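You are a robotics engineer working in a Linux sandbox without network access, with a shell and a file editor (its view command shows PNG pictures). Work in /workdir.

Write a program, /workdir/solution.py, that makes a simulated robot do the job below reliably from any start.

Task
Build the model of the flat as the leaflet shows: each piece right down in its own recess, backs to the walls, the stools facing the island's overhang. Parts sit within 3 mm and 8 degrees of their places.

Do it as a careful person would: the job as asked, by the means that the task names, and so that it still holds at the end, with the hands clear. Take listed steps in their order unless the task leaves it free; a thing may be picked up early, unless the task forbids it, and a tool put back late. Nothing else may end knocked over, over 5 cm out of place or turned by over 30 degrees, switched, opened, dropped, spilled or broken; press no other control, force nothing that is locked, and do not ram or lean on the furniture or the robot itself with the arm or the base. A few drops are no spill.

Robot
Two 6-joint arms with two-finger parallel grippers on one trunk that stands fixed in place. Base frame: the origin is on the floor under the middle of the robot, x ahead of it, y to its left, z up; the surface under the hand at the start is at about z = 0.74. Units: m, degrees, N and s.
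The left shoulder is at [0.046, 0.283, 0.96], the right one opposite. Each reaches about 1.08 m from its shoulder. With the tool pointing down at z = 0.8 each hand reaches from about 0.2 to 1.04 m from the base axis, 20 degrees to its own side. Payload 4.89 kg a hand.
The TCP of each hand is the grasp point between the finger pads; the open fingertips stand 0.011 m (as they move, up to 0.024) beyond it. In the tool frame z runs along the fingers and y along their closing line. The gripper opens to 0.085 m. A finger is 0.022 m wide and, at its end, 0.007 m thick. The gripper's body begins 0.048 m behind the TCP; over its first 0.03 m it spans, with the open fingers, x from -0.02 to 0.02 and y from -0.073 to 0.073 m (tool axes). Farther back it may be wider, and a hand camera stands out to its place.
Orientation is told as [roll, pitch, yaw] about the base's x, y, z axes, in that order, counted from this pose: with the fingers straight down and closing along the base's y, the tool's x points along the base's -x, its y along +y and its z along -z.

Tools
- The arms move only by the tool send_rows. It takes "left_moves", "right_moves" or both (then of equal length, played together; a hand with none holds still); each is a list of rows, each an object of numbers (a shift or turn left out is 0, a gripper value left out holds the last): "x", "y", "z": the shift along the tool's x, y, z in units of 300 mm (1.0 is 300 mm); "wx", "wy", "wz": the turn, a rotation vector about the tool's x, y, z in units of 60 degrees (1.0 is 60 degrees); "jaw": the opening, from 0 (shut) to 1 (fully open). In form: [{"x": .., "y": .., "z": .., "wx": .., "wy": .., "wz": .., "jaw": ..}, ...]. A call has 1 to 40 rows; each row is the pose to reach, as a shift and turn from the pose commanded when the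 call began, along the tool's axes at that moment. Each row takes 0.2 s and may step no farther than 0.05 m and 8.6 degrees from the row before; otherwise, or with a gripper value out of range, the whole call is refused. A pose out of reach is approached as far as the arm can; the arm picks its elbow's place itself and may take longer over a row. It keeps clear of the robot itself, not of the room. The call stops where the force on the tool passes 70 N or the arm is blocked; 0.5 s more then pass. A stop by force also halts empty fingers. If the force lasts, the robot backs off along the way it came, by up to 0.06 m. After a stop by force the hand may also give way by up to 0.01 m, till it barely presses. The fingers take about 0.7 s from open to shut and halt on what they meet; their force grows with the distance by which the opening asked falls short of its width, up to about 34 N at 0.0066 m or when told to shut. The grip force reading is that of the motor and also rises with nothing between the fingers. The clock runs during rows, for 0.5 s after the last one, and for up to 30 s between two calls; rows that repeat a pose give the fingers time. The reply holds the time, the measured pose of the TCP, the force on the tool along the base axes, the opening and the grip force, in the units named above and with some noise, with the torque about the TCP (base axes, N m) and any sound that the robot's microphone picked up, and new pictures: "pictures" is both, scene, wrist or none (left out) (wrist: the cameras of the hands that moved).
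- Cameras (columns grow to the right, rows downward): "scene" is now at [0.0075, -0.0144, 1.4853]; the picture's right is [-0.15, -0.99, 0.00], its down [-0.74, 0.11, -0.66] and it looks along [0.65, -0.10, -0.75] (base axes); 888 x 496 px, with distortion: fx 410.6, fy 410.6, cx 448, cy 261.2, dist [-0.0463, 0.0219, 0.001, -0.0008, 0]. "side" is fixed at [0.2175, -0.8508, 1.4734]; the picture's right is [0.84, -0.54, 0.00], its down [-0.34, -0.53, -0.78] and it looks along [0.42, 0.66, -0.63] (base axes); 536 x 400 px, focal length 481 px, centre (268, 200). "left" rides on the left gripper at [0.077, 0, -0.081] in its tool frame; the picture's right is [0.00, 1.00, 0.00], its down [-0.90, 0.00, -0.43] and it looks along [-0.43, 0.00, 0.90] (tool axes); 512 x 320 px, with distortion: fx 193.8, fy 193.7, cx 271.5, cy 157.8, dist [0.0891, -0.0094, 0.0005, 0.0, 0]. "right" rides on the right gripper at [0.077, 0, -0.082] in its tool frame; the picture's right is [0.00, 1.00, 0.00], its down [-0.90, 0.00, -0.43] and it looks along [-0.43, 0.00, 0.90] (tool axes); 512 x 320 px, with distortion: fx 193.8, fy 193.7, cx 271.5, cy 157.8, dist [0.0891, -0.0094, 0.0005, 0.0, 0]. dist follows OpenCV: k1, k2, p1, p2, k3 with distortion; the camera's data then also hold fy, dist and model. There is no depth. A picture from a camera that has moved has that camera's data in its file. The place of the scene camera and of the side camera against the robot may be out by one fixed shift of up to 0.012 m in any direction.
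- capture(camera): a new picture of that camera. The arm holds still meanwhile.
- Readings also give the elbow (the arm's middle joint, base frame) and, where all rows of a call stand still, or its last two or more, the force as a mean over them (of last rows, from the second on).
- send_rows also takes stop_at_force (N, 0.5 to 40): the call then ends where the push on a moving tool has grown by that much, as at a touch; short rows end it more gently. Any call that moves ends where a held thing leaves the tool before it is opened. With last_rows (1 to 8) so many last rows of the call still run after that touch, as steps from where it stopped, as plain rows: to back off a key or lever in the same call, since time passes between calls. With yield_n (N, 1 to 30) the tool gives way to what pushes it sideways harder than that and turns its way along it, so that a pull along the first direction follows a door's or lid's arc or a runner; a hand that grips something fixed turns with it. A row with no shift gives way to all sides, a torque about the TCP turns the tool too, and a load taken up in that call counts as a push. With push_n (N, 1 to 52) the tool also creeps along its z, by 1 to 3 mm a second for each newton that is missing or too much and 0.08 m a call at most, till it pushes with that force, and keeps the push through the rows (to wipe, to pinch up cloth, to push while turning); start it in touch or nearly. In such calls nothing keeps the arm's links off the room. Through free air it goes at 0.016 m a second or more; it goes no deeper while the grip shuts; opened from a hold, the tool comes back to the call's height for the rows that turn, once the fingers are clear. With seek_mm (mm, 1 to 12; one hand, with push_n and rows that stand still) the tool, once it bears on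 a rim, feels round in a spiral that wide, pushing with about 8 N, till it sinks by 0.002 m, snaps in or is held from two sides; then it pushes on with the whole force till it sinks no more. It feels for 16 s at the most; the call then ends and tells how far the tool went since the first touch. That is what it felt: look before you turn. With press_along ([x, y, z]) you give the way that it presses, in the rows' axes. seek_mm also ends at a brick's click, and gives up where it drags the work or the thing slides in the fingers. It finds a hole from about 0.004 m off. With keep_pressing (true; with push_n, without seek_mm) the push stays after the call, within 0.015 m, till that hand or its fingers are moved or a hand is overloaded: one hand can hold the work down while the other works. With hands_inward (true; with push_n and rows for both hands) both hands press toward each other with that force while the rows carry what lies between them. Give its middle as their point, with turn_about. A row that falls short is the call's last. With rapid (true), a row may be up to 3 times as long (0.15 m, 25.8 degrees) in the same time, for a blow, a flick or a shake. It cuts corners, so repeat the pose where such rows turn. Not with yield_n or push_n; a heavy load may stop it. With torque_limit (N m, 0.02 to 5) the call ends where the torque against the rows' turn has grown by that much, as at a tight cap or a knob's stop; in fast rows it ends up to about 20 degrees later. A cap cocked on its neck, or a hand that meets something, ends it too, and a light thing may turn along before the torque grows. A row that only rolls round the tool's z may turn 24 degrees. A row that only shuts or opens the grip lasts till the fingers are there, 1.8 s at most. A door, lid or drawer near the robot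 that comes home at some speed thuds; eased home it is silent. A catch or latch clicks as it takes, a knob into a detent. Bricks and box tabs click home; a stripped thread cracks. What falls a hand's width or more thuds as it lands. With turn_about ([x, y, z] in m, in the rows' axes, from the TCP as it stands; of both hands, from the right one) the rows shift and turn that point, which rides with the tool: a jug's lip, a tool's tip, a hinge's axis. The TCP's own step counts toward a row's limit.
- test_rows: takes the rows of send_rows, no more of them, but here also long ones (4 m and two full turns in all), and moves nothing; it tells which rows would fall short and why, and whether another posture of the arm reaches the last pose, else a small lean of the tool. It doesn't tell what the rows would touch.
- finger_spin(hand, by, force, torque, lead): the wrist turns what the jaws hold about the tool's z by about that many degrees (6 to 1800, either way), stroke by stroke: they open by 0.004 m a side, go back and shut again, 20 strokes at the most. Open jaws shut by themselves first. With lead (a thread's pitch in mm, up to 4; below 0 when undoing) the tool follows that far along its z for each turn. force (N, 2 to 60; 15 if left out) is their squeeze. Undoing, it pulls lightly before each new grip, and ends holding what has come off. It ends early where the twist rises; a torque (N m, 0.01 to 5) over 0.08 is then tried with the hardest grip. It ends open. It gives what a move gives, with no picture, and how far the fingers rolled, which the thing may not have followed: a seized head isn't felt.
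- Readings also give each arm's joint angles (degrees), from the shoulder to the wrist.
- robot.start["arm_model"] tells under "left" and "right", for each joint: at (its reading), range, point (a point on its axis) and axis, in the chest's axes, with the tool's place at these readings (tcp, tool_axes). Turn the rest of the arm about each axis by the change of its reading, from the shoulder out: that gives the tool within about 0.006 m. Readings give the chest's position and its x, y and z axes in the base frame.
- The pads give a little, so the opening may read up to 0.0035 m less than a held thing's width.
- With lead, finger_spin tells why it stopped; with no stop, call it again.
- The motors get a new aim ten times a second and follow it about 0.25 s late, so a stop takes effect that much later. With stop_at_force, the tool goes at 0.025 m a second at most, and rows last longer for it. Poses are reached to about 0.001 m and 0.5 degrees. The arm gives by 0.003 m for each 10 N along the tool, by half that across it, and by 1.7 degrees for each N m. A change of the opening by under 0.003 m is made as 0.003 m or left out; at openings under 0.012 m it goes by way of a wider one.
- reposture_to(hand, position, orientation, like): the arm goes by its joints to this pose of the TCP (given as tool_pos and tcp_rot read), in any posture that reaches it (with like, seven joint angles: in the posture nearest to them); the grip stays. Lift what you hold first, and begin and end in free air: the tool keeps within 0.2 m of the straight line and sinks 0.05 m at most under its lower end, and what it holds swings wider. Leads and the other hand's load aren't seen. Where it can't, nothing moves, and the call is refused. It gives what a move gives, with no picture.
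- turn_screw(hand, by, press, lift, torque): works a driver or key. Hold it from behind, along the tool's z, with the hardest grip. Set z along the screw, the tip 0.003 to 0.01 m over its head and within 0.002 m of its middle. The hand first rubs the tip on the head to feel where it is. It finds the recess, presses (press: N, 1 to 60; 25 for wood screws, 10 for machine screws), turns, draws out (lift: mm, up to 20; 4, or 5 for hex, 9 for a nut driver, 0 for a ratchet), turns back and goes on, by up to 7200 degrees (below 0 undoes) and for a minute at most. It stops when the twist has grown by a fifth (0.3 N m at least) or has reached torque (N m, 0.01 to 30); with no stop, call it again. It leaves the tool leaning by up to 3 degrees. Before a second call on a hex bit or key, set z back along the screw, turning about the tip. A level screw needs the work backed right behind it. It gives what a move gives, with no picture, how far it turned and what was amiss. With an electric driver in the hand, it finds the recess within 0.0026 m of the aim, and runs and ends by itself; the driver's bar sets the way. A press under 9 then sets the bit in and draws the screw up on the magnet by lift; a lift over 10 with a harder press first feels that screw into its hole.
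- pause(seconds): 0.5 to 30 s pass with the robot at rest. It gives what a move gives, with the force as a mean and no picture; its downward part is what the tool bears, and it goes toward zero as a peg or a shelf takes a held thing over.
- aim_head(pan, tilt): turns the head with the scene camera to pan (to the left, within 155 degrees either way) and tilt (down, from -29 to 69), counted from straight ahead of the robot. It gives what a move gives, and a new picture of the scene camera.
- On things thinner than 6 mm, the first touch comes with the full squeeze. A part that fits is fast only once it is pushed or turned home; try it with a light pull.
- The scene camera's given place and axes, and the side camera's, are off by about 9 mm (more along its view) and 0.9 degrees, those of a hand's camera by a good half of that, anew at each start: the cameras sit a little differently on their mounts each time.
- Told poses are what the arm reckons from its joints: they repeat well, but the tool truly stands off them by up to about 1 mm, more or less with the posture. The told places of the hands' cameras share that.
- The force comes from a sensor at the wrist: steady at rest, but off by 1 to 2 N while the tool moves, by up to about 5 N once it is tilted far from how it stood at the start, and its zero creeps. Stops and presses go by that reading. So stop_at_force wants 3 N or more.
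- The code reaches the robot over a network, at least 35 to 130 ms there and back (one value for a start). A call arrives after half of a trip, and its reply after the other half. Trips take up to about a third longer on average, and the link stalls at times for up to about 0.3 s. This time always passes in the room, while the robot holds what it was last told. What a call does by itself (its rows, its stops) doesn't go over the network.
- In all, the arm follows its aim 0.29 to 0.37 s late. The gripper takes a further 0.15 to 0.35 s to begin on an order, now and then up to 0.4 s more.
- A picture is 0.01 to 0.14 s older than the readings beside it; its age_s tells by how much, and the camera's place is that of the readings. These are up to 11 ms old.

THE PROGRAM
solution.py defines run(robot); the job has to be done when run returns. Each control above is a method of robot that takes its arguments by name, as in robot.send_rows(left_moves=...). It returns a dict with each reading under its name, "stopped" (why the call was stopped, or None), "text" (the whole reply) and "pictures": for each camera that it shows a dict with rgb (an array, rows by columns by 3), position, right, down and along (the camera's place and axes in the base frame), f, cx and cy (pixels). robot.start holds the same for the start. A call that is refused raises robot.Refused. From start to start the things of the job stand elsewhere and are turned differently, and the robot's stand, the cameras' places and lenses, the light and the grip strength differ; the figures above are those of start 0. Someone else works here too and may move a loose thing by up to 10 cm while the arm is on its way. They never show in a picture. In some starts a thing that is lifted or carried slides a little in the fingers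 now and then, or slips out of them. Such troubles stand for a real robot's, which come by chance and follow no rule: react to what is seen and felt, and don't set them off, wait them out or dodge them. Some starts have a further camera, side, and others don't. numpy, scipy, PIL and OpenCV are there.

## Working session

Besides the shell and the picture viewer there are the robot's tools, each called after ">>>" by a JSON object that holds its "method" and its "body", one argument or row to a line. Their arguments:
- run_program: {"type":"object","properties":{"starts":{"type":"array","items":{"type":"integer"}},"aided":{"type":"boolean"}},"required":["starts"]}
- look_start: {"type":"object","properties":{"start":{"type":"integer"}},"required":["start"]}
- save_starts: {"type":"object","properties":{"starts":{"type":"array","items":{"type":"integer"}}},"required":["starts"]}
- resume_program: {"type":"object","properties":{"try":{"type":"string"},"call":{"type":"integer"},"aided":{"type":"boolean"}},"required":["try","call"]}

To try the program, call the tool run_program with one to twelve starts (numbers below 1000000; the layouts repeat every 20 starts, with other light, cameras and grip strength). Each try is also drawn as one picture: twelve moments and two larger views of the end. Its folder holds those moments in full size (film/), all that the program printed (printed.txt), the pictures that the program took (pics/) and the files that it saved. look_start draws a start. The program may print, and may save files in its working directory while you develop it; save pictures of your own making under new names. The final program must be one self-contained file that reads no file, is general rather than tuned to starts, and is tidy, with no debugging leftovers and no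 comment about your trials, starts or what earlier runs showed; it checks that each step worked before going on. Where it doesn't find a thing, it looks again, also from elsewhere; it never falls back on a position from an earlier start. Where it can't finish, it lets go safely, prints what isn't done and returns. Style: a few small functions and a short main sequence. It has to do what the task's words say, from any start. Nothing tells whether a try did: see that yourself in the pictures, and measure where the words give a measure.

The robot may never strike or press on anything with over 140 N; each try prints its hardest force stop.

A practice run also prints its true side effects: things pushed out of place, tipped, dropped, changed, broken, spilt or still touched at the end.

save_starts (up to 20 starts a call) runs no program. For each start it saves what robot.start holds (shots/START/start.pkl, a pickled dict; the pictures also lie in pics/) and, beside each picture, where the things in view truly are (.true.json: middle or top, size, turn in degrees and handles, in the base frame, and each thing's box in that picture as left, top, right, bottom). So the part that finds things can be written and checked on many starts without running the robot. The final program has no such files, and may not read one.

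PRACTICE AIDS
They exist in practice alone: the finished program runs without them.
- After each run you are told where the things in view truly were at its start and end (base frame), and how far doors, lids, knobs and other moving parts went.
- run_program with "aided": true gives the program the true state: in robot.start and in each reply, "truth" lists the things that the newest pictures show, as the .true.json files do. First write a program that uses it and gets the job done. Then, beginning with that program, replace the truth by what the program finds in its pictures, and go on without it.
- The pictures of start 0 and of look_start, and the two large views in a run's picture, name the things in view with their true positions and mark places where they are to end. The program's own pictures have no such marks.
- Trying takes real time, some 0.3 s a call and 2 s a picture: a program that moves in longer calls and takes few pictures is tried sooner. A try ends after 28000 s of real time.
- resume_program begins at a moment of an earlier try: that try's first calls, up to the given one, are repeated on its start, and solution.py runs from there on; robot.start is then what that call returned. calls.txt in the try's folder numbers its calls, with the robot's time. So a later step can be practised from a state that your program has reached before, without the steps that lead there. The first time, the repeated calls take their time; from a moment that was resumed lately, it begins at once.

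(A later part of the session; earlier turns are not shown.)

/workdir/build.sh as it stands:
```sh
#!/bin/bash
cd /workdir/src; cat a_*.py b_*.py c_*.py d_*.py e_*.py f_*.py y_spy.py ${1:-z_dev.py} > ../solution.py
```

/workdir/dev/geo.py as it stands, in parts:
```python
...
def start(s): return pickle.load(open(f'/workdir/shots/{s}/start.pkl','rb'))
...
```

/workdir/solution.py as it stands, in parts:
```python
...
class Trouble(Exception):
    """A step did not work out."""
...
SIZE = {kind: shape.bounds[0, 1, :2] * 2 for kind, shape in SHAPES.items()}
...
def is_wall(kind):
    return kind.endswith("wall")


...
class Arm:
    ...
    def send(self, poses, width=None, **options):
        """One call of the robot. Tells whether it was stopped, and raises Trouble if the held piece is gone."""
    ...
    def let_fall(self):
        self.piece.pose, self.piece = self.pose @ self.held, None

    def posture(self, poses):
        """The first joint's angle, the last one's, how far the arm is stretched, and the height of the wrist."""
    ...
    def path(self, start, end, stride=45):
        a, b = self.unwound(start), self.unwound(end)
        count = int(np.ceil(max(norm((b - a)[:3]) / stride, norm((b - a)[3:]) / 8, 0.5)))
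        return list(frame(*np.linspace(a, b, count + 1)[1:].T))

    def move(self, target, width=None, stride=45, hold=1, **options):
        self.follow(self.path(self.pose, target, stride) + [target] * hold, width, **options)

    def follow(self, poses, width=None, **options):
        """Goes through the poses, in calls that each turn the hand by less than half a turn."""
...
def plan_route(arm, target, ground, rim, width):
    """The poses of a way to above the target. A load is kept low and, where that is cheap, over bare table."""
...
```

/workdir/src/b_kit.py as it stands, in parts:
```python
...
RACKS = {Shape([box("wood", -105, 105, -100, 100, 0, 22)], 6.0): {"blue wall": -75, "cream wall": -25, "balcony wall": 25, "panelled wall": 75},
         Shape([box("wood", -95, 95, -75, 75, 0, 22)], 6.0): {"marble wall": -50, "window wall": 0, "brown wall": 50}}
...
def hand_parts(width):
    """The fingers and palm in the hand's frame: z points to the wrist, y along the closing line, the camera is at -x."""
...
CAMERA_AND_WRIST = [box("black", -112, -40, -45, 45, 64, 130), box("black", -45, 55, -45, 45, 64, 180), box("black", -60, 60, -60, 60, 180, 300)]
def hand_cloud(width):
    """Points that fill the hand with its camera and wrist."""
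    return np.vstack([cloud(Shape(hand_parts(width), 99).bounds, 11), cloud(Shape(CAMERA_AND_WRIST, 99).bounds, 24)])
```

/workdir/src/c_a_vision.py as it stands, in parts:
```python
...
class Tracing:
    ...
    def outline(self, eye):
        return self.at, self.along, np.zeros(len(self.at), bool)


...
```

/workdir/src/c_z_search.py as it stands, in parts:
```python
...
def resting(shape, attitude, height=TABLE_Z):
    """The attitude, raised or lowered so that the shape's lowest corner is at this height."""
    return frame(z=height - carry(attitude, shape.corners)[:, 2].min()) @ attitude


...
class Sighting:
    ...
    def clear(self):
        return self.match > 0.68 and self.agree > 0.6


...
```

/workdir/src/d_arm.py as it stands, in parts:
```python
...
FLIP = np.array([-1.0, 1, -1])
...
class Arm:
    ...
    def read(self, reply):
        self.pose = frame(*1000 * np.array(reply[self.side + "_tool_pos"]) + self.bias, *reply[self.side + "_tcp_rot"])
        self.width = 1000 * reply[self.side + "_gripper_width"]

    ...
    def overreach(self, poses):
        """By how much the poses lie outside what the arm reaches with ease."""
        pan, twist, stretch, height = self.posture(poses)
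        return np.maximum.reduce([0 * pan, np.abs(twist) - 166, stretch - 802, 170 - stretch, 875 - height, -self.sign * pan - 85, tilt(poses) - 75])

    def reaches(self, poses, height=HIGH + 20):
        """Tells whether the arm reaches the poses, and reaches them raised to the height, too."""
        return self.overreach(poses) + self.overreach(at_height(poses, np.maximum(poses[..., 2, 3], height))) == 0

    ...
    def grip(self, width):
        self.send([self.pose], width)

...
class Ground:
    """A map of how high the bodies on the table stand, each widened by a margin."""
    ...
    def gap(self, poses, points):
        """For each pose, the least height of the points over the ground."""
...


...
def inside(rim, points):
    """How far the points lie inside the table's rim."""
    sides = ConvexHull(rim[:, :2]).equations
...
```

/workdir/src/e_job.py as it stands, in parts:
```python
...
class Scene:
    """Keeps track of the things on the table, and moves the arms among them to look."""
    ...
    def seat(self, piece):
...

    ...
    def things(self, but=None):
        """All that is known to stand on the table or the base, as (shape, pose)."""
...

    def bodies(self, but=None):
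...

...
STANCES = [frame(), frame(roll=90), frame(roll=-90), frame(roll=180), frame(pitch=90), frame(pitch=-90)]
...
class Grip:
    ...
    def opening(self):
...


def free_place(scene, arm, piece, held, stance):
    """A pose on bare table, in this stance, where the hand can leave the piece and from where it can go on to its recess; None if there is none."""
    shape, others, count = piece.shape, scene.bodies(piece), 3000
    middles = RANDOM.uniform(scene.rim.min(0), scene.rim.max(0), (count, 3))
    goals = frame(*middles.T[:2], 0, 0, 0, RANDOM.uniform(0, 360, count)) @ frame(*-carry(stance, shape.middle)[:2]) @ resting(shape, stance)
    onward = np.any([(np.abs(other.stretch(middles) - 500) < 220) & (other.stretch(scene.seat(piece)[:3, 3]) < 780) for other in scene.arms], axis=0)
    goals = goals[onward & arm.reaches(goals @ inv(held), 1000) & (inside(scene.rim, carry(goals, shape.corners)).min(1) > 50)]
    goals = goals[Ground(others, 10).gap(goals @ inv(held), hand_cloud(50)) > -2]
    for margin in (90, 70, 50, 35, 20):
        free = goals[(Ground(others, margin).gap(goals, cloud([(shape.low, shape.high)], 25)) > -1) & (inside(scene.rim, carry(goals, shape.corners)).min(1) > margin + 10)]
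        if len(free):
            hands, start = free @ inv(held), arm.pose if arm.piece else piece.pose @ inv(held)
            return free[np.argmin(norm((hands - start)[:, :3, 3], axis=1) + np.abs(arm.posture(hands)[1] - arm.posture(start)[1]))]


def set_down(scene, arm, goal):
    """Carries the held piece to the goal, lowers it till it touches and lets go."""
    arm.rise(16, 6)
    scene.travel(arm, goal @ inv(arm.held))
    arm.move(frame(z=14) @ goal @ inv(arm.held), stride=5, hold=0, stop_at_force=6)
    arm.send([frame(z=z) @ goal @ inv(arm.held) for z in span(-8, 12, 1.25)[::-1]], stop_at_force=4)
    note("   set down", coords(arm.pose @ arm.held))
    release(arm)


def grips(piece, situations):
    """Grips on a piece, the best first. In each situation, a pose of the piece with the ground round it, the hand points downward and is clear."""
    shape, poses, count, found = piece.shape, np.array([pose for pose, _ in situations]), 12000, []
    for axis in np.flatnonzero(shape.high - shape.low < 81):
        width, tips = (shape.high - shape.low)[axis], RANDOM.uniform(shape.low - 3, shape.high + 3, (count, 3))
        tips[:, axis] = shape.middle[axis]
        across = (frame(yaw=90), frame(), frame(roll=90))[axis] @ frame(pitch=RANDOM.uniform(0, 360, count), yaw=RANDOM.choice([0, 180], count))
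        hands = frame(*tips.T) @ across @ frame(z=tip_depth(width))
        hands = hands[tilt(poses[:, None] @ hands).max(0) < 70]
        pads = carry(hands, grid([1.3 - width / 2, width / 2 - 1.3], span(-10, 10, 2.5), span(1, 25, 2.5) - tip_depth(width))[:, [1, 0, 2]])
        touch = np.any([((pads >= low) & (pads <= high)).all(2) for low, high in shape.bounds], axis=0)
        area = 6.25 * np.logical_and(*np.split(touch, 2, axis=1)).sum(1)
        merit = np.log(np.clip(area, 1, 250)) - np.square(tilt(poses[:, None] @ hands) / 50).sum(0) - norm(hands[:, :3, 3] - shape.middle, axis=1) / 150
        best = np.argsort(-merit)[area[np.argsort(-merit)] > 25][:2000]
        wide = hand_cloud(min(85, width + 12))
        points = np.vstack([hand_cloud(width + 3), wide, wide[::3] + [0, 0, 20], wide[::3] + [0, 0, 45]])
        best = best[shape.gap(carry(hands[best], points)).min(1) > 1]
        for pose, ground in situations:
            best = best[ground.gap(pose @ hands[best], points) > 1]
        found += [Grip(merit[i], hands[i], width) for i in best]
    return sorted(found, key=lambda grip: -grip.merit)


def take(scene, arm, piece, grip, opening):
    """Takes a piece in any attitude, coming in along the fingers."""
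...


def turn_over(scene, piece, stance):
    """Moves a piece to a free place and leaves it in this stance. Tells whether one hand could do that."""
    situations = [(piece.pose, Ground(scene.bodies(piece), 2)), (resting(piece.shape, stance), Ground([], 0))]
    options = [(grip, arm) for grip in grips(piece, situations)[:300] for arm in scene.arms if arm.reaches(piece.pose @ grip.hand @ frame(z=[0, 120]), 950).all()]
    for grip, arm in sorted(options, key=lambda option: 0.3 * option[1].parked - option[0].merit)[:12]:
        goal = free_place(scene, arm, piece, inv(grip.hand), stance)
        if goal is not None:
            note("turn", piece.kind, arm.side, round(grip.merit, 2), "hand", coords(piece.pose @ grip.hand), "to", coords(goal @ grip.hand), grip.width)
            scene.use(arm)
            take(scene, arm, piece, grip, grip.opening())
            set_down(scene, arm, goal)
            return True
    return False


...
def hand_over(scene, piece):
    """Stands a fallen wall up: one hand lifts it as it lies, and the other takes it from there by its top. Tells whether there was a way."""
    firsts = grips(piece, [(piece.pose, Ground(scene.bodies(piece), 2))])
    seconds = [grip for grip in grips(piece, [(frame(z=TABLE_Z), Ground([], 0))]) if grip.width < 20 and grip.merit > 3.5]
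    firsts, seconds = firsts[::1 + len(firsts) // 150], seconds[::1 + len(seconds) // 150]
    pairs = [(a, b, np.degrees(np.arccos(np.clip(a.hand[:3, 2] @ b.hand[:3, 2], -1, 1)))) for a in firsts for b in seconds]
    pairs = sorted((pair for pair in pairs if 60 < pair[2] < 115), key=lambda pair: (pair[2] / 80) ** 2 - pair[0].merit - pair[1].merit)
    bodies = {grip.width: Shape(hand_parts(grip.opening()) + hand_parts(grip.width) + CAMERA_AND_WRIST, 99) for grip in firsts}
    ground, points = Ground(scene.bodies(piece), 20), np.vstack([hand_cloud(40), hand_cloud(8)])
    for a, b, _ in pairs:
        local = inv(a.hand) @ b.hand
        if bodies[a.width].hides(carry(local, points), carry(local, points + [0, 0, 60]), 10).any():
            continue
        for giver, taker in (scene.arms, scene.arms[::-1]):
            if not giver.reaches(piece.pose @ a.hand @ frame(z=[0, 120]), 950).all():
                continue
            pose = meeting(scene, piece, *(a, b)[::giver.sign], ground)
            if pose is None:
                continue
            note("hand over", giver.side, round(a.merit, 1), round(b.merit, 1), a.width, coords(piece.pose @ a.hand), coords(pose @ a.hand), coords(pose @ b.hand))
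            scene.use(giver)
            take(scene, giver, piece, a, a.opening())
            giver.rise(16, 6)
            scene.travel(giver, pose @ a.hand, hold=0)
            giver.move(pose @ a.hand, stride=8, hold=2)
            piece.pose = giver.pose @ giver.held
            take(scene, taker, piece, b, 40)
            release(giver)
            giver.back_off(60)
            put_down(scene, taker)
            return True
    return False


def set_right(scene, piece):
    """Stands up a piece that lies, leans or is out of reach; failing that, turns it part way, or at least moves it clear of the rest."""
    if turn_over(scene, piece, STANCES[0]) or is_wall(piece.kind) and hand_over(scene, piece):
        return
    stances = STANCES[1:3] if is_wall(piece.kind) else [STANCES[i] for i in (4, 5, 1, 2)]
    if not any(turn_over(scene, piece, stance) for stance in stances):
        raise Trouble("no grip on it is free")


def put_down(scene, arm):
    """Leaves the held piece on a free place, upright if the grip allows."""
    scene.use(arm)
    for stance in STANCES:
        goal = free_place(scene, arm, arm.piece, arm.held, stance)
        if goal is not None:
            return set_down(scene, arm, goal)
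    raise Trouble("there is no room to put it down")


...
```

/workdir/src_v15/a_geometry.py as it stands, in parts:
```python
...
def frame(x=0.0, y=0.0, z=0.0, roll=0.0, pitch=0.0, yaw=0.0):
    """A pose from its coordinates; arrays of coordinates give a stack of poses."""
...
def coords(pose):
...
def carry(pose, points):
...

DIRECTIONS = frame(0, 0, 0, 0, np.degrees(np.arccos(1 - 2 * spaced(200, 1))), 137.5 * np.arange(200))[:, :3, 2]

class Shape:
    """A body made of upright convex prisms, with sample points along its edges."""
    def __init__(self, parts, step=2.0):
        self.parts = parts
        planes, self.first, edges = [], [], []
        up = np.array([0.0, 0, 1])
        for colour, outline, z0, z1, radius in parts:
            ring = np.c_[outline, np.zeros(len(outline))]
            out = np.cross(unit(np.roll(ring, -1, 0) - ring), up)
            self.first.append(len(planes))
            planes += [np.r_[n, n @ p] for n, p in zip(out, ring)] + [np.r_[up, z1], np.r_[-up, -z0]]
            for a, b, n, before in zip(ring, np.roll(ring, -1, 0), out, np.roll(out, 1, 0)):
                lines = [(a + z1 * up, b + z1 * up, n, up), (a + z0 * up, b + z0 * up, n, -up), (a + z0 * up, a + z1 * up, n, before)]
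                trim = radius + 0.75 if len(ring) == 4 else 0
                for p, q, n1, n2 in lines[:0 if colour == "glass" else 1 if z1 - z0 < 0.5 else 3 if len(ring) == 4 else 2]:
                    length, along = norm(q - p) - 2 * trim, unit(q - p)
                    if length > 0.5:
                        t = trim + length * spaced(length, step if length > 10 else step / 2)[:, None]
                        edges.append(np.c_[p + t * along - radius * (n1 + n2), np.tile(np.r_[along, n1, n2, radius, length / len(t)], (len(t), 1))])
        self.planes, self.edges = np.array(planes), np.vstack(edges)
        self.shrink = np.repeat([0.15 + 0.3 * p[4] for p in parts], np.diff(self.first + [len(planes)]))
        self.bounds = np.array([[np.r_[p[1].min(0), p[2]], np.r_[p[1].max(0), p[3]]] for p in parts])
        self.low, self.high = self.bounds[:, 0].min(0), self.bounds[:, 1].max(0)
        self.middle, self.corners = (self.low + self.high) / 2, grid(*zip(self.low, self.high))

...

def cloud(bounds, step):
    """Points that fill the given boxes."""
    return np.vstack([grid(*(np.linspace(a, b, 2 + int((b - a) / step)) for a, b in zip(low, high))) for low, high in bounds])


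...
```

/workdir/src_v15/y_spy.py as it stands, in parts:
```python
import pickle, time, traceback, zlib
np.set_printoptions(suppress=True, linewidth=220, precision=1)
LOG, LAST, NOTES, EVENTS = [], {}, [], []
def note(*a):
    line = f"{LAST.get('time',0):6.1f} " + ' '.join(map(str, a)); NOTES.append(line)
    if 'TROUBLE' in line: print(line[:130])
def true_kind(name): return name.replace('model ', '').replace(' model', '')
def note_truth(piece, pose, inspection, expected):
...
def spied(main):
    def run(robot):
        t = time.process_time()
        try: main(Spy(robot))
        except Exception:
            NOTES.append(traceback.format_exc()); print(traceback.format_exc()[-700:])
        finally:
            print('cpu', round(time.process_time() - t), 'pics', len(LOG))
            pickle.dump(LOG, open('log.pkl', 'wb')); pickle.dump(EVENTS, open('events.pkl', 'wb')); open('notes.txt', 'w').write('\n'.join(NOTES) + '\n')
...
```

```bash
cd /workdir; python - <<'E'
def sub(path, old, new, count=1):
    s=open(path).read(); assert old in s, (path, old[:60]); open(path,'w').write(s.replace(old,new,count))
G,K,V,S,A,J='src/a_geometry.py','src/b_kit.py','src/c_a_vision.py','src/c_z_search.py','src/d_arm.py','src/e_job.py'
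sub(G,'''DIRECTIONS = frame''','''def bounds(parts):
    return np.array([[np.r_[outline.min(0), z0], np.r_[outline.max(0), z1]] for _, outline, z0, z1, _ in parts])


DIRECTIONS = frame''')
sub(G,'np.array([[np.r_[p[1].min(0), p[2]], np.r_[p[1].max(0), p[3]]] for p in parts])','bounds(parts)')
sub(G,'def cloud(bounds, step):','def cloud(boxes, step):'); sub(G,'for low, high in bounds])','for low, high in boxes])')
sub(K,'cloud(Shape(hand_parts(width), 99).bounds, 11), cloud(Shape(CAMERA_AND_WRIST, 99).bounds, 24)','cloud(bounds(hand_parts(width)), 11), cloud(bounds(CAMERA_AND_WRIST), 24)')
sub(J,'def free_place(scene, arm, piece, held, stance):','def free_place(scene, arm, piece, grip, stance):')
sub(J,'arm.reaches(goals @ inv(held), 1000) & (inside(scene.rim, carry(goals, shape.corners)).min(1) > 50)]','arm.reaches(goals @ grip.hand, 1000) & arm.reaches(goals @ grip.hand @ frame(z=45))]')
sub(J,'gap(goals @ inv(held), hand_cloud(50)) > -2]','gap(goals @ grip.hand, hand_cloud(grip.opening())) > -1]')
sub(J,'hands, start = free @ inv(held), arm.pose if arm.piece else piece.pose @ inv(held)','hands, start = free @ grip.hand, arm.pose if arm.piece else piece.pose @ grip.hand')
sub(J,'min(1) > margin + 10)]','min(1) > max(margin, 45))]')
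sub(J,'free_place(scene, arm, piece, inv(grip.hand), stance)','free_place(scene, arm, piece, grip, stance)')
sub(J,'free_place(scene, arm, arm.piece, arm.held, stance)','free_place(scene, arm, arm.piece, Grip(0, inv(arm.held), arm.width), stance)')
sub(J,'wide[::3] + [0, 0, 20], wide[::3] + [0, 0, 45]])','*(wide[::3] + [0, 0, back] for back in (20, 45, 80, 120))])')
E
./build.sh; cat > dev/fake.py <<'E'
from ld import *
import solution, tr
class Fake:
    class Refused(Exception): pass
    def __init__(s, n):
        s.start=geo.start(n); s.state=dict(s.start); s.rows=0; s.scene=None
    def send_rows(s, **k):
        side='left' if 'left_moves' in k else 'right'; rows=k[side+'_moves']; arm=s.scene.arms[side=='right']
        assert 1<=len(rows)<=40
        P=frame(*1000*np.array(s.state[side+'_tool_pos']),*s.state[side+'_tcp_rot']); prev=np.eye(4)
        for r in rows:
            T=np.eye(4); T[:3,3]=FLIP*300*np.array([r['x'],r['y'],r['z']]); T[:3,:3]=Rotation.from_rotvec(FLIP*60*np.array([r['wx'],r['wy'],r['wz']]),degrees=True).as_matrix()
            d=inv(prev)@T; prev=T
            if norm(d[:3,3])>50 or np.degrees(Rotation.from_matrix(d[:3,:3]).magnitude())>8.6: raise s.Refused(f'step {norm(d[:3,3]):.0f} {np.degrees(Rotation.from_matrix(d[:3,:3]).magnitude()):.1f}')
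            o=arm.overreach(P@T)
            if o>8: s.over.append((side,round(float(o)),coords(P@T).round()))
        s.rows+=len(rows); c=coords(P@T); s.state[side+'_tool_pos']=c[:3]/1000; s.state[side+'_tcp_rot']=c[3:]
        if 'jaw' in rows[-1]: s.state[side+'_gripper_width']=rows[-1]['jaw']*0.085 or s.want/1000
        return dict(s.state,stopped=None)
def scene_for(n, upto):
    r=Fake(n); sc=Scene(r); r.scene=sc; r.over=[]; T=tr.things(n); D={}
    for k,x,y,z,yaw in T: D.setdefault(k,[]).append(frame(x,y,z,0,0,yaw))
    sc.base=D['base'][0]; sc.leaflet=sc.base@frame(0,125,-22,62)
    sc.rim=carry(sc.base,np.array([[-650,-310,-22],[650,-310,-22],[650,300,-22],[-650,300,-22.]]))
    R=list(RACKS)
    if 'cream' in D: sc.racks.append((R[0],D['cream'][0]@frame(y=25,z=-12)))
    if 'window' in D: sc.racks.append((R[1],D['window'][0]@frame(z=-12)))
    for i,p in enumerate(sc.pieces):
        k=p.kind.split()[0]; p.pose=D[k].pop() if D.get(k) else None
        if i<upto: p.placed=True; p.pose=sc.seat(p)
    return r,sc
_g=solution.grasp
def grasp(arm,piece,held,width): arm.robot.want=width; _g(arm,piece,held,width)
solution.grasp=grasp
E
timeout 550 dev/go <<'E'
from fake import *
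rng=np.random.default_rng(1); N=[]
solution.note=lambda *a:N.append(' '.join(map(str,a))) if a[0] in('turn','hand over') else None
for t in range(26):
    idx=int(rng.integers(9,16)) if t<16 else int(rng.integers(0,9)); r,sc=scene_for(t%20,idx); p=sc.pieces[idx]
    st=STANCES[rng.choice([1,2,3] if idx>8 else [1,2,3,4,5])]
    while True:
        pose=frame(*carry(sc.base,np.array([rng.uniform(-450,450),rng.uniform(-280,100),0]))[:2],0,0,0,rng.uniform(0,360))@resting(p.shape,st)
        if Ground(sc.bodies(p),4).gap(pose,cloud([(p.shape.low,p.shape.high)],15))>-1 and inside(sc.rim,carry(pose,p.shape.corners)).min()>0: break
    p.pose=pose; t0=time.process_time(); N.clear()
    try: set_right(sc,p); res='ok'
    except Trouble as e: res=str(e)
    print(t,p.kind,coords(pose).round(),res,'cpu',round(time.process_time()-t0,1),'rows',r.rows,'->',coords(p.pose).round(),r.over[:1]); print('     ',*N)
E
```

```text
0 window wall [ 461. -568.  744.  -90.    0.  -18.] ok cpu 9.5 rows 237 -> [ 452. -119.  732.    0.    0.   92.] []
      hand over right 5.0 5.2 80.1 [ 463.9 -526.3  755.    -0.     0.   -18.5] [ 489.5 -129.1  832.1   44.5   -7.4    7.5] [ 536.6 -112.9  832.9   45.     0.   180. ]
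1 marble wall [ 525. -135.  744.   90.    0.  -76.] ok cpu 9.6 rows 197 -> [476.  83. 732.   0.   0. -85.] []
      hand over left 5.1 5.2 80.1 [ 487.2 -149.6  753.9   -0.     0.6  -76.2] [535.4   7.5 829.1 -44.8   5.6   5.6] [491.3 -15.6 837.6  45.   -0.4   0.4]
2 panelled wall [446. 105. 744.  90.   0. -90.] ok cpu 9.3 rows 226 -> [431. -66. 732.   0.   0. -84.] []
      hand over left 5.1 5.2 80.1 [405.5 104.  753.9  -0.    1.6 -89.9] [470.3  87.1 810.9 -44.9   3.9   3.9] [ 424.9   67.5  814.6  -45.1    1.1 -178.9]
3 panelled wall [ 538. -643.  744.   90.    0.   99.] ok cpu 9.9 rows 276 -> [ 442. -138.  732.    0.    0.  -89.] []
      hand over right 4.9 5.4 80.1 [ 572.4 -600.4  754.4    0.     1.4  -81.3] [462.7 -87.2 823.8  45.   -0.7   0.7] [519.2 -73.3 825.   45.    1.  179. ]
4 cream wall [ 495. -392.  744.   90.    0.  -83.] ok cpu 9.6 rows 237 -> [ 498. -203.  732.    0.    0.   92.] []
      hand over right 4.9 5.3 80.1 [ 459.3 -432.3  754.2   -0.    -1.4  -83.3] [ 494.9 -133.9  839.8  -43.6   11.5 -168.1] [ 538.5 -116.   844.8  -44.8   -1.    -1. ]
5 cream wall [428. 129. 744.  90.   0. 152.] ok cpu 9.7 rows 198 -> [407.  49. 732.   0.   0.  96.] []
      hand over right 5.0 5.2 80.1 [455.6 160.  754.7   0.   -1.6 -28.4] [449.6  -8.2 815.7  44.7   5.1  -5.1] [401.7  10.5 821.2 -44.9   1.1   1.1]
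6 balcony wall [ 544. -226.  744.   90.    0.  -99.] ok cpu 9.7 rows 208 -> [462. -10. 732.   0.   0. -92.] []
      hand over right 5.1 5.2 80.1 [ 504.9 -217.   754.5    0.     1.6   81.1] [472.3  -7.7 811.   44.7   6.6  -6.7] [424.4   9.7 811.7 -45.1  -1.1  -1.1]
7 window wall [ 376. -423.  744.  -90.    0. -164.] ok cpu 9.4 rows 280 -> [369. 232. 732.   0.   0.  95.] []
      hand over right 5.0 5.3 80.1 [ 364.9 -467.3  754.6    0.    -1.1   15.7] [462.4 109.9 833.3 -44.8  -6.  174. ] [409.9 128.1 835.2 -45.1  -0.8  -0.8]
8 cream wall [ 421. -693.  744.   90.    0.   92.] ok cpu 8.0 rows 266 -> [398. -51. 732.   0.   0. -92.] []
      hand over right 5.1 5.2 80.1 [ 461.4 -689.4  753.9    0.    -3.3  -87.5] [439.1 -87.1 859.6  45.   -2.5   2.5] [ 486.3  -69.9  858.9   45.1   -2.3 -177.7]
9 blue wall [ 298. -162.  744.   90.    0.  176.] ok cpu 3.0 rows 104 -> [345. -79. 732.   0.   0.  88.] []
      turn blue wall right 2.45 hand [ 301.2 -125.   759.1   -0.    53.6   85.8] to [330.2 -79.  777.2   0.  -36.4  -1.6] 70.0
10 window wall [597. 177. 744.  90.   0. -77.] ok cpu 10.0 rows 200 -> [474.  88. 732.   0.   0. -98.] []
      hand over left 5.0 5.2 80.1 [554.9 180.1 754.6  -0.   -1.9 -77.4] [518.3  50.  822.  -44.2 -10.8 -10.9] [554.7  22.1 833.2  45.2   1.3  -1.3]
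11 cream wall [ 486. -596.  744.   90.    0.   -9.] ok cpu 8.1 rows 298 -> [432.  46. 732.   0.   0.  89.] []
      hand over right 4.9 5.4 80.1 [ 517.2 -641.3  754.1    0.    -1.1  170.9] [432.2  -9.9 821.8  44.9  -3.4   3.4] [477.1   6.9 823.1 -45.    0.7   0.7]
12 panelled wall [ 401. -586.  744.  -90.    0.  -91.] ok cpu 8.9 rows 309 -> [ 361. -218.  732.    0.    0.  -89.] []
      hand over right 5.1 5.2 80.1 [ 441.  -583.6  754.2    0.     1.4   89.4] [ 557.2 -127.9  845.6  -44.    11.7 -168.2] [ 595.7 -110.7  847.   -45.2    0.9    0.9]
13 cream wall [453. 337. 744. -90.   0. 134.] ok cpu 8.9 rows 230 -> [356. 150. 732.   0.   0.  95.] []
      hand over left 4.8 5.5 80.1 [457.7 274.2 753.   -0.   -0.6 -46.1] [488.2  51.9 893.3 -44.5   6.9   7. ] [443.   37.3 895.8 -44.9  -0.4 179.6]
14 cream wall [ 382.  193.  744.  -90.    0. -158.] ok cpu 8.4 rows 183 -> [ 391.  183.  732.   -0.    0. -103.] []
      hand over left 5.0 5.3 80.1 [420.3 164.8 754.8   0.    0.4  22.3] [464.3 129.1 829.3 -44.9   3.2   3.2] [416.9 113.8 828.9  45.   -0.3   0.3]
15 panelled wall [ 439. -224.  744.  -90.    0. -102.] ok cpu 9.0 rows 230 -> [456.  81. 732.   0.  -0.  84.] []
      hand over right 5.0 5.3 80.1 [ 476.3 -241.1  753.8    0.     3.3 -101.7] [508.6  72.4 810.8  45.    1.8  -1.8] [463.9  91.8 812.6 -45.   -2.3  -2.3]
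16 large table [306. 250. 755. -90.   0.  63.] ok cpu 3.4 rows 151 -> [ 699. -645.  732.   -0.    0.  -90.] []
      turn large table right 2.87 hand [282.  261.9 767.4  -0.   61.1 152.9] to [ 686.8 -644.8  767.     0.   -28.9    0.4] 30.0
17 tv unit [ 777. -399.  748.   90.    0.    8.] ok cpu 2.7 rows 97 -> [ 815. -596.  732.    0.   -0.   -3.] []
      turn tv unit right 3.61 hand [ 780.  -419.5  761.5    0.   -37.9   98.1] to [ 815.7 -582.8  760.6    0.    52.1   87. ] 70.0
18 fridge unit [ 395. -304.  752.   90.    0.  139.] ok cpu 3.9 rows 104 -> [ 421. -648.  805.  -28.   90.    0.] []
      turn fridge unit right 3.84 hand [ 417.3 -281.2  761.3    0.    43.4  -41.2] to [ 444.9 -624.8  815.2    0.   -46.6  -62.2] 64.0
19 hob unit [305. 187. 752.  90.   0. 168.] ok cpu 3.4 rows 123 -> [ 459. -520.  795.  -56.   90.    0.] []
      turn hob unit left 3.77 hand [312.2 207.7 770.6   0.   41.5 -12.3] to [ 456.  -491.7  805.3    0.   -48.5  -34. ] 43.3
20 large table [388. 264. 755.  90.   0. -13.] ok cpu 3.0 rows 97 -> [478. 178. 732.   0.   0.  26.] []
      turn large table left 2.99 hand [382.4 239.6 768.6   0.  -37.7  77.2] to [471.5 190.6 764.6   0.   52.3 116.4] 30.0
21 stool [ 526. -503.  749.   88.   90.    0.] ok cpu 3.1 rows 99 -> [ 532. -571.  732.    0.    0.  -80.] []
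      turn stool right 2.82 hand [ 527.  -541.5  766.4    0.    44.3  -88.1] to [ 529.4 -554.1  778.9   -0.   -45.7  -80.2] 18.0
22 stool [ 449.  138.  749.   90.    0. -162.] ok cpu 3.3 rows 129 -> [ 465. -418.  732.    0.    0.   46.] []
      turn stool left 3.02 hand [434.9 181.1 765.7  -0.   53.1 108.1] to [ 452.9 -405.8  784.8   -0.   -36.9  -44.4] 18.0
23 stool [ 532. -724.  784.  180.    0.  -59.] ok cpu 3.6 rows 94 -> [ 526. -700.  741. -120.   90.    0.] []
      turn stool right 2.88 hand [ 521.4 -707.2  789.1   -0.   -45.7  -58.5] to [ 528.1 -704.6  768.8    0.    44.3  -60.2] 18.0
24 sofa [472. 155. 756.  90.   0.  50.] ok cpu 3.9 rows 116 -> [814. 295. 781. -15.  90.   0.] []
      turn sofa left 3.79 hand [ 488.   146.2  771.7    0.    42.  -130.4] to [827.8 314.4 785.9   0.  -48.  -75.3] 36.0
25 tv unit [467. 133. 775.  21. -90.   0.] ok cpu 3.2 rows 87 -> [442. 132. 732.   0.   0.  42.] []
      turn tv unit left 3.84 hand [441.7 123.4 780.6   0.  -42.8  21. ] to [446.2 135.9 767.7   0.   47.2  42.2] 16.0/workdir/solution.py:1280: UserWarning: Gimbal lock detected. Setting third angle to zero since it is not possible to uniquely determine all angles.
  set_down(scene, arm, goal)
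<sys>:0: UserWarning: Gimbal lock detected. Setting third angle to zero since it is not possible to uniquely determine all angles.
```

```bash
cd /workdir; python - <<'E'
def sub(path, old, new, count=1):
    s=open(path).read(); assert old in s, (path, old[:60]); open(path,'w').write(s.replace(old,new,count))
def between(path, start, end, new):
    s=open(path).read(); i=s.index(start); j=s.index(end,i) if end else len(s); open(path,'w').write(s[:i]+new+s[j:])
J='src/e_job.py'
between(J,'    for margin in (90, 70, 50, 35, 20):','def set_down','''    margins, points = np.array([20, 35, 50, 70, 90]), cloud([(shape.low, shape.high)], 25)
    room = np.max([margin * (Ground(others, margin).gap(goals, points) > -1) for margin in margins], axis=0)
    room = np.minimum(room, 2 * inside(scene.rim, carry(goals, shape.corners)).min(1) - 80)
    hands, start = goals @ grip.hand, arm.pose if arm.piece else piece.pose @ grip.hand
    cost = norm((hands - start)[:, :3, 3], axis=1) + np.abs(arm.posture(hands)[1] - arm.posture(start)[1]) - 250 * np.log(np.maximum(room, 1))
    return goals[room > 10][cost[room > 10].argmin()] if (room > 10).any() else None


''')
sub(J,'''    margins, points = np.array([20, 35, 50, 70, 90]), cloud([(shape.low, shape.high)], 25)
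    room = np.max([margin * (Ground(others, margin).gap(goals, points) > -1) for margin in margins], axis=0)''','''    points = cloud([(shape.low, shape.high)], 25)
    room = np.max([margin * (Ground(others, margin).gap(goals, points) > -1) for margin in (20, 35, 50, 70, 90)], axis=0)''')
sub(J,'if grip.width < 20 and grip.merit > 3.5]','if grip.merit > 3.5]')
sub(J,'''    ground, points = Ground(scene.bodies(piece), 20), np.vstack([hand_cloud(40), hand_cloud(8)])
    for a, b, _ in pairs:
        local = inv(a.hand) @ b.hand
''','''    clouds = {grip.width: np.vstack([hand_cloud(min(85, grip.width + 30)), hand_cloud(grip.width)]) for grip in seconds}
    ground = Ground(scene.bodies(piece), 20)
    for a, b, _ in pairs[:6000]:
        local, points = inv(a.hand) @ b.hand, clouds[b.width]
''')
sub(J,'take(scene, taker, piece, b, 40)','take(scene, taker, piece, b, min(85, b.width + 30))')
sub(J,'"""Stands a fallen wall up: one hand lifts it as it lies, and the other takes it from there by its top.','"""Stands a long piece up: one hand lifts it as it lies, and the other takes it from there by its top.')
sub(J,'or is_wall(piece.kind) and hand_over(scene, piece):','or SIZE[piece.kind][0] > 60 and hand_over(scene, piece):')
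E
cat > src/z_drop.py <<'E'
DEV = np.random.default_rng()
_travel, _insert, _build, PLAN = Scene.travel, insert, build, {}
def travel(self, arm, target, width=None, hold=2):
    if arm.piece and PLAN.pop('drop', 0):
        poses = plan_route(arm, target, Ground(self.bodies(arm.piece), 8), self.rim, arm.width); k = int(DEV.integers(1, len(poses)))
        arm.follow(poses[:k]); wall = is_wall(arm.piece.kind); rest = poses[k:k + 4] or [arm.pose]
        if DEV.random() < 0.6:
            lean = frame(roll=DEV.choice([-9, 9])) if wall else frame(roll=DEV.choice([-50, 50, 35, -35])) if DEV.random() < 0.6 or SIZE[arm.piece.kind][0] > 40 else frame(pitch=DEV.choice([-55, 55]))
            arm.move(frame(z=3 if wall else 28) @ arm.pose @ lean, hold=0); rest = [arm.pose] * 4
        note('DROP', arm.piece.kind, coords(arm.pose @ arm.held)); w = arm.width
        arm.let_fall(); arm.send(rest, w + 25)
        raise Trouble('dropped')
    _travel(self, arm, target, width, hold)
Scene.travel = travel
def insert(arm, recess):
    if PLAN.pop('miss', 0):
        wall = is_wall(arm.piece.kind); off = [frame(x=DEV.choice([-3, 3])), frame(y=DEV.choice([-2.5, 2.5])), frame(yaw=DEV.choice([-1, 1]) * 250 / SIZE[arm.piece.kind][0])][DEV.integers(3)]
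        note('MISS', arm.piece.kind, coords(off))
        arm.send(arm.path(arm.pose, recess @ off @ frame(z=6) @ inv(arm.held), 5) + [recess @ off @ frame(z=z) @ inv(arm.held) for z in (4, 2, 1, 0, -1, -2, -3, -4)], stop_at_force=3)
        return True
    return _insert(arm, recess)
def build(scene, piece):
    r = DEV.random(); PLAN.clear(); PLAN.update(drop=r < 0.55, miss=r > 0.75); _build(scene, piece)
    note('RESULT', piece.kind, piece.placed)
run = spied(run)
E
sed -i "s/    if 'TROUBLE' in line: print(line\[:130\])/    if a[0] == 'align': SAVE.append(None)/" src/y_spy.py; python - <<'E'
p='/workdir/src/y_spy.py'; s=open(p).read()
s=s.replace("    if a[0] == 'align': SAVE.append(None)\n","")
s=s.replace("def true_kind","""_calibrate, MOUNTS = Scene.calibrate, ({}, {}, {})
def calibrate(self, arm):
    _calibrate(self, arm)
    for table, value in zip(MOUNTS, (arm.mount, self.base, arm.camera)): table[arm.side] = value
    pickle.dump(MOUNTS, open('mounts.pkl', 'wb'))
Scene.calibrate = calibrate
def true_kind""")
s=s.replace("print('cpu', round(time.process_time() - t), 'pics', len(LOG))","print('cpu', round(time.process_time() - t), 'pics', len(LOG), 'troubles', sum('TROUBLE' in n for n in NOTES))")
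s=s.replace("import pickle, time, traceback, zlib","import pickle, time, traceback, warnings\nwarnings.simplefilter('ignore')")
open(p,'w').write(s)
E
./build.sh z_drop.py; cp solution.py /tmp/drop.py; python -c "import solution"; ./build.sh
timeout 550 dev/go <<'E'
from fake import *
rng=np.random.default_rng(2); N=[]
solution.note=lambda *a:N.append(' '.join(map(str,a))) if a[0] in('turn','hand over') else None
for t,(idx,si) in enumerate([(9,3),(10,3),(11,3),(12,3),(0,1),(0,3),(1,2),(2,1),(2,3),(5,1),(5,3),(6,3),(7,3),(8,3),(3,1),(3,2),(7,1)]):
    r,sc=scene_for(t%20,idx); p=sc.pieces[idx]
    st=STANCES[si]
    while True:
        pose=frame(*carry(sc.base,np.array([rng.uniform(-450,450),rng.uniform(-280,100),0]))[:2],0,0,0,rng.uniform(0,360))@resting(p.shape,st)
        if Ground(sc.bodies(p),4).gap(pose,cloud([(p.shape.low,p.shape.high)],15))>-1 and inside(sc.rim,carry(pose,p.shape.corners)).min()>0: break
    p.pose=pose; t0=time.process_time(); N.clear()
    try: set_right(sc,p); res='ok'
    except Trouble as e: res=str(e)
    print(t,p.kind,coords(pose).round(),res,'cpu',round(time.process_time()-t0,1),'rows',r.rows,'->',coords(p.pose).round(),r.over[:1]); print('     ',*N)
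E
```

```text
0 panelled wall [487.  55. 820. 180.   0. -67.] ok cpu 9.5 rows 225 -> [ 451.   34.  732.    0.    0. -100.] []
      hand over left 4.9 4.7 8.0 [490.3  47.8 807.3   0.   34.4 113.1] [500.   27.5 859.3   0.  -53.4 -90. ] [500.  -28.2 877.    0.  -53.4  90. ]
1 marble wall [426. 182. 820. 180.   0.  99.] ok cpu 9.2 rows 211 -> [476. -34. 732.   0.   0. 123.] []
      hand over left 4.8 4.9 8.2 [421.6 209.6 811.6   0.  -34.2 -81. ] [530.   31.3 856.3  -0.   55.4  90. ] [530.  -13.2 825.3  -0.   55.4 -90. ]
2 blue wall [429. -66. 820. 180.   0. 125.] ok cpu 12.6 rows 217 -> [432. -90. 732.   0.   0. 101.] []
      hand over left 4.8 4.9 8.0 [432.4 -71.4 786.9   0.   40.3 124.5] [470.    6.1 822.5   0.  -56.2 -90. ] [470.  -37.3 853.6   0.  -56.2  90. ]
3 window wall [ 403. -476.  820.  180.    0.   38.] ok cpu 8.8 rows 258 -> [450. 134. 732.   0.   0. -96.] []
      hand over right 4.9 4.8 8.2 [ 389.5 -486.4  804.2    0.   -33.7 -142.4] [500.  -24.7 829.5   0.   54.3 -90. ] [500.   16.2 869.    0.   54.3  90. ]
4 fridge unit [ 446. -543.  752.   90.    0.   21.] ok cpu 10.9 rows 213 -> [522.  44. 732.   0.  -0. 106.] []
      hand over right 5.4 5.2 64.0 [ 444.5 -577.7  761.4   -0.    -2.9   20.7] [543.3  72.6 885.6 -45.   -1.1 178.9] [496.6  99.9 896.3 -45.   -2.1  -2.1]
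5 fridge unit [ 381. -733.  804. -180.    0.   75.] ok cpu 8.9 rows 220 -> [521. 202. 732.   0.   0. -91.] []
      hand over right 4.8 4.6 24.0 [ 375.6 -754.7  789.5    0.    37.6   75.3] [530.  -18.5 851.4   0.  -49.9  90. ] [530.   27.3 876.2   0.   49.9  90. ]
6 hob unit [ 471.  263.  752.  -90.   -0. -137.] ok cpu 13.7 rows 213 -> [ 501. -385.  732.    0.    0.  137.] []
      hand over left 5.3 5.3 43.3 [505.4 266.6 767.5  -0.   -1.5  43.5] [617.7  92.5 833.2 -44.7   4.4   4.4] [569.9  68.  837.7 -44.9  -1.  179. ]
7 island [ 454. -436.  758.   90.    0.  -75.] ok cpu 14.1 rows 224 -> [ 330. -127.  732.    0.    0.  134.] []
      hand over right 5.3 5.2 74.0 [ 445.4 -438.6  765.5   -0.    14.6 -164.7] [470.  -19.4 811.4   0.  -30.6  90. ] [470.   14.6 833.5  -0.  -30.6 -90. ]
8 island [ 346. -667.  797.  180.    0.  -42.] ok cpu 12.3 rows 223 -> [398. 241. 732.  -0.   0. -92.] []
      hand over right 5.0 4.4 74.0 [ 337.9 -675.6  792.9    0.   -29.1   47.8] [440.   18.3 830.5   0.   49.8 -90. ] [440.   54.1 809.2   0.  -49.8 -90. ]
9 sofa [ 381. -203.  756.   90.    0.   38.] ok cpu 9.2 rows 197 -> [334. 135. 732.   0.   0. -89.] []
      hand over right 5.2 5.4 36.0 [ 364.3 -238.2  771.6    0.     5.8 -142. ] [472.8 -14.8 839.4  45.1   2.4  -2.4] [427.4   7.8 833.3 -45.   -4.1  -4.1]
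10 sofa [499. 117. 776. 180.   0. 168.] ok cpu 9.4 rows 186 -> [453. -99. 732.   0.   0.  94.] []
      hand over left 4.6 4.9 32.0 [468.3 123.4 778.1   0.  -39.7 -12.4] [530.   21.4 845.4  -0.   52.6  90. ] [530.  -11.4 806.5   0.   52.6 -90. ]
11 tv unit [ 383. -573.  783.  180.    0.  -12.] ok cpu 11.6 rows 209 -> [ 423.   27.  732.    0.    0. -120.] []
      hand over right 4.8 4.7 16.0 [ 364.  -569.5  789.9   -0.    35.2  -11.6] [470.  -29.3 835.7  -0.  -51.8  90. ] [470.   14.7 868.1  -0.  -51.8 -90. ]
12 small table [ 385. -562.  769. -180.    0. -129.] ok cpu 3.9 rows 95 -> [ 395. -559.  743.  -78.   90.    0.] []
      turn small table right 3.23 hand [ 395.2 -549.3  770.2    0.    48.9   50.7] to [ 394.9 -560.   767.1    0.   -41.1   77.7] 22.0
13 large table [ 431.  223.  765.  180.    0. -155.] ok cpu 5.2 rows 94 -> [394. 269. 747.  57. -90.   0.] []
      turn large table left 3.6 hand [421.8 218.7 770.    0.  -42.4  24.8] to [396.7 273.2 765.6  -0.   47.6  57. ] 30.0
14 stool [ 386. -568.  749.   90.    0.   93.] ok cpu 4.5 rows 95 -> [ 370. -603.  741.   15.   90.    0.] []
      turn stool right 2.33 hand [ 409.3 -583.7  767.1   -0.   -40.1   93.4] to [ 396.2 -591.   765.8   -0.    49.9   75.1] 44.0
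15 stool [ 491. -141.  749.  -90.    0. -126.] ok cpu 7.7 rows 89 -> [ 434. -248.  741.  -90.    0. -142.] []
      turn stool left 4.86 hand [ 520.6 -162.5  765.9   -0.    -1.3  -35.6] to [ 456.4 -276.7  765.9   -0.    -1.3  -52.4] 18.0
16 small table [ 308. -487.  751.   90.   -0. -174.] ok cpu 3.7 rows 112 -> [ 323. -328.  732.   -0.   -0.  100.] []
      turn small table left 2.51 hand [ 305.5 -461.9  767.1    0.   -36.5  -83.5] to [ 307.  -330.9  765.7    0.    53.5 -170.3] 22.0
```

```bash
cd /workdir; ./build.sh z_drop.py
```

```text
(no output)
```

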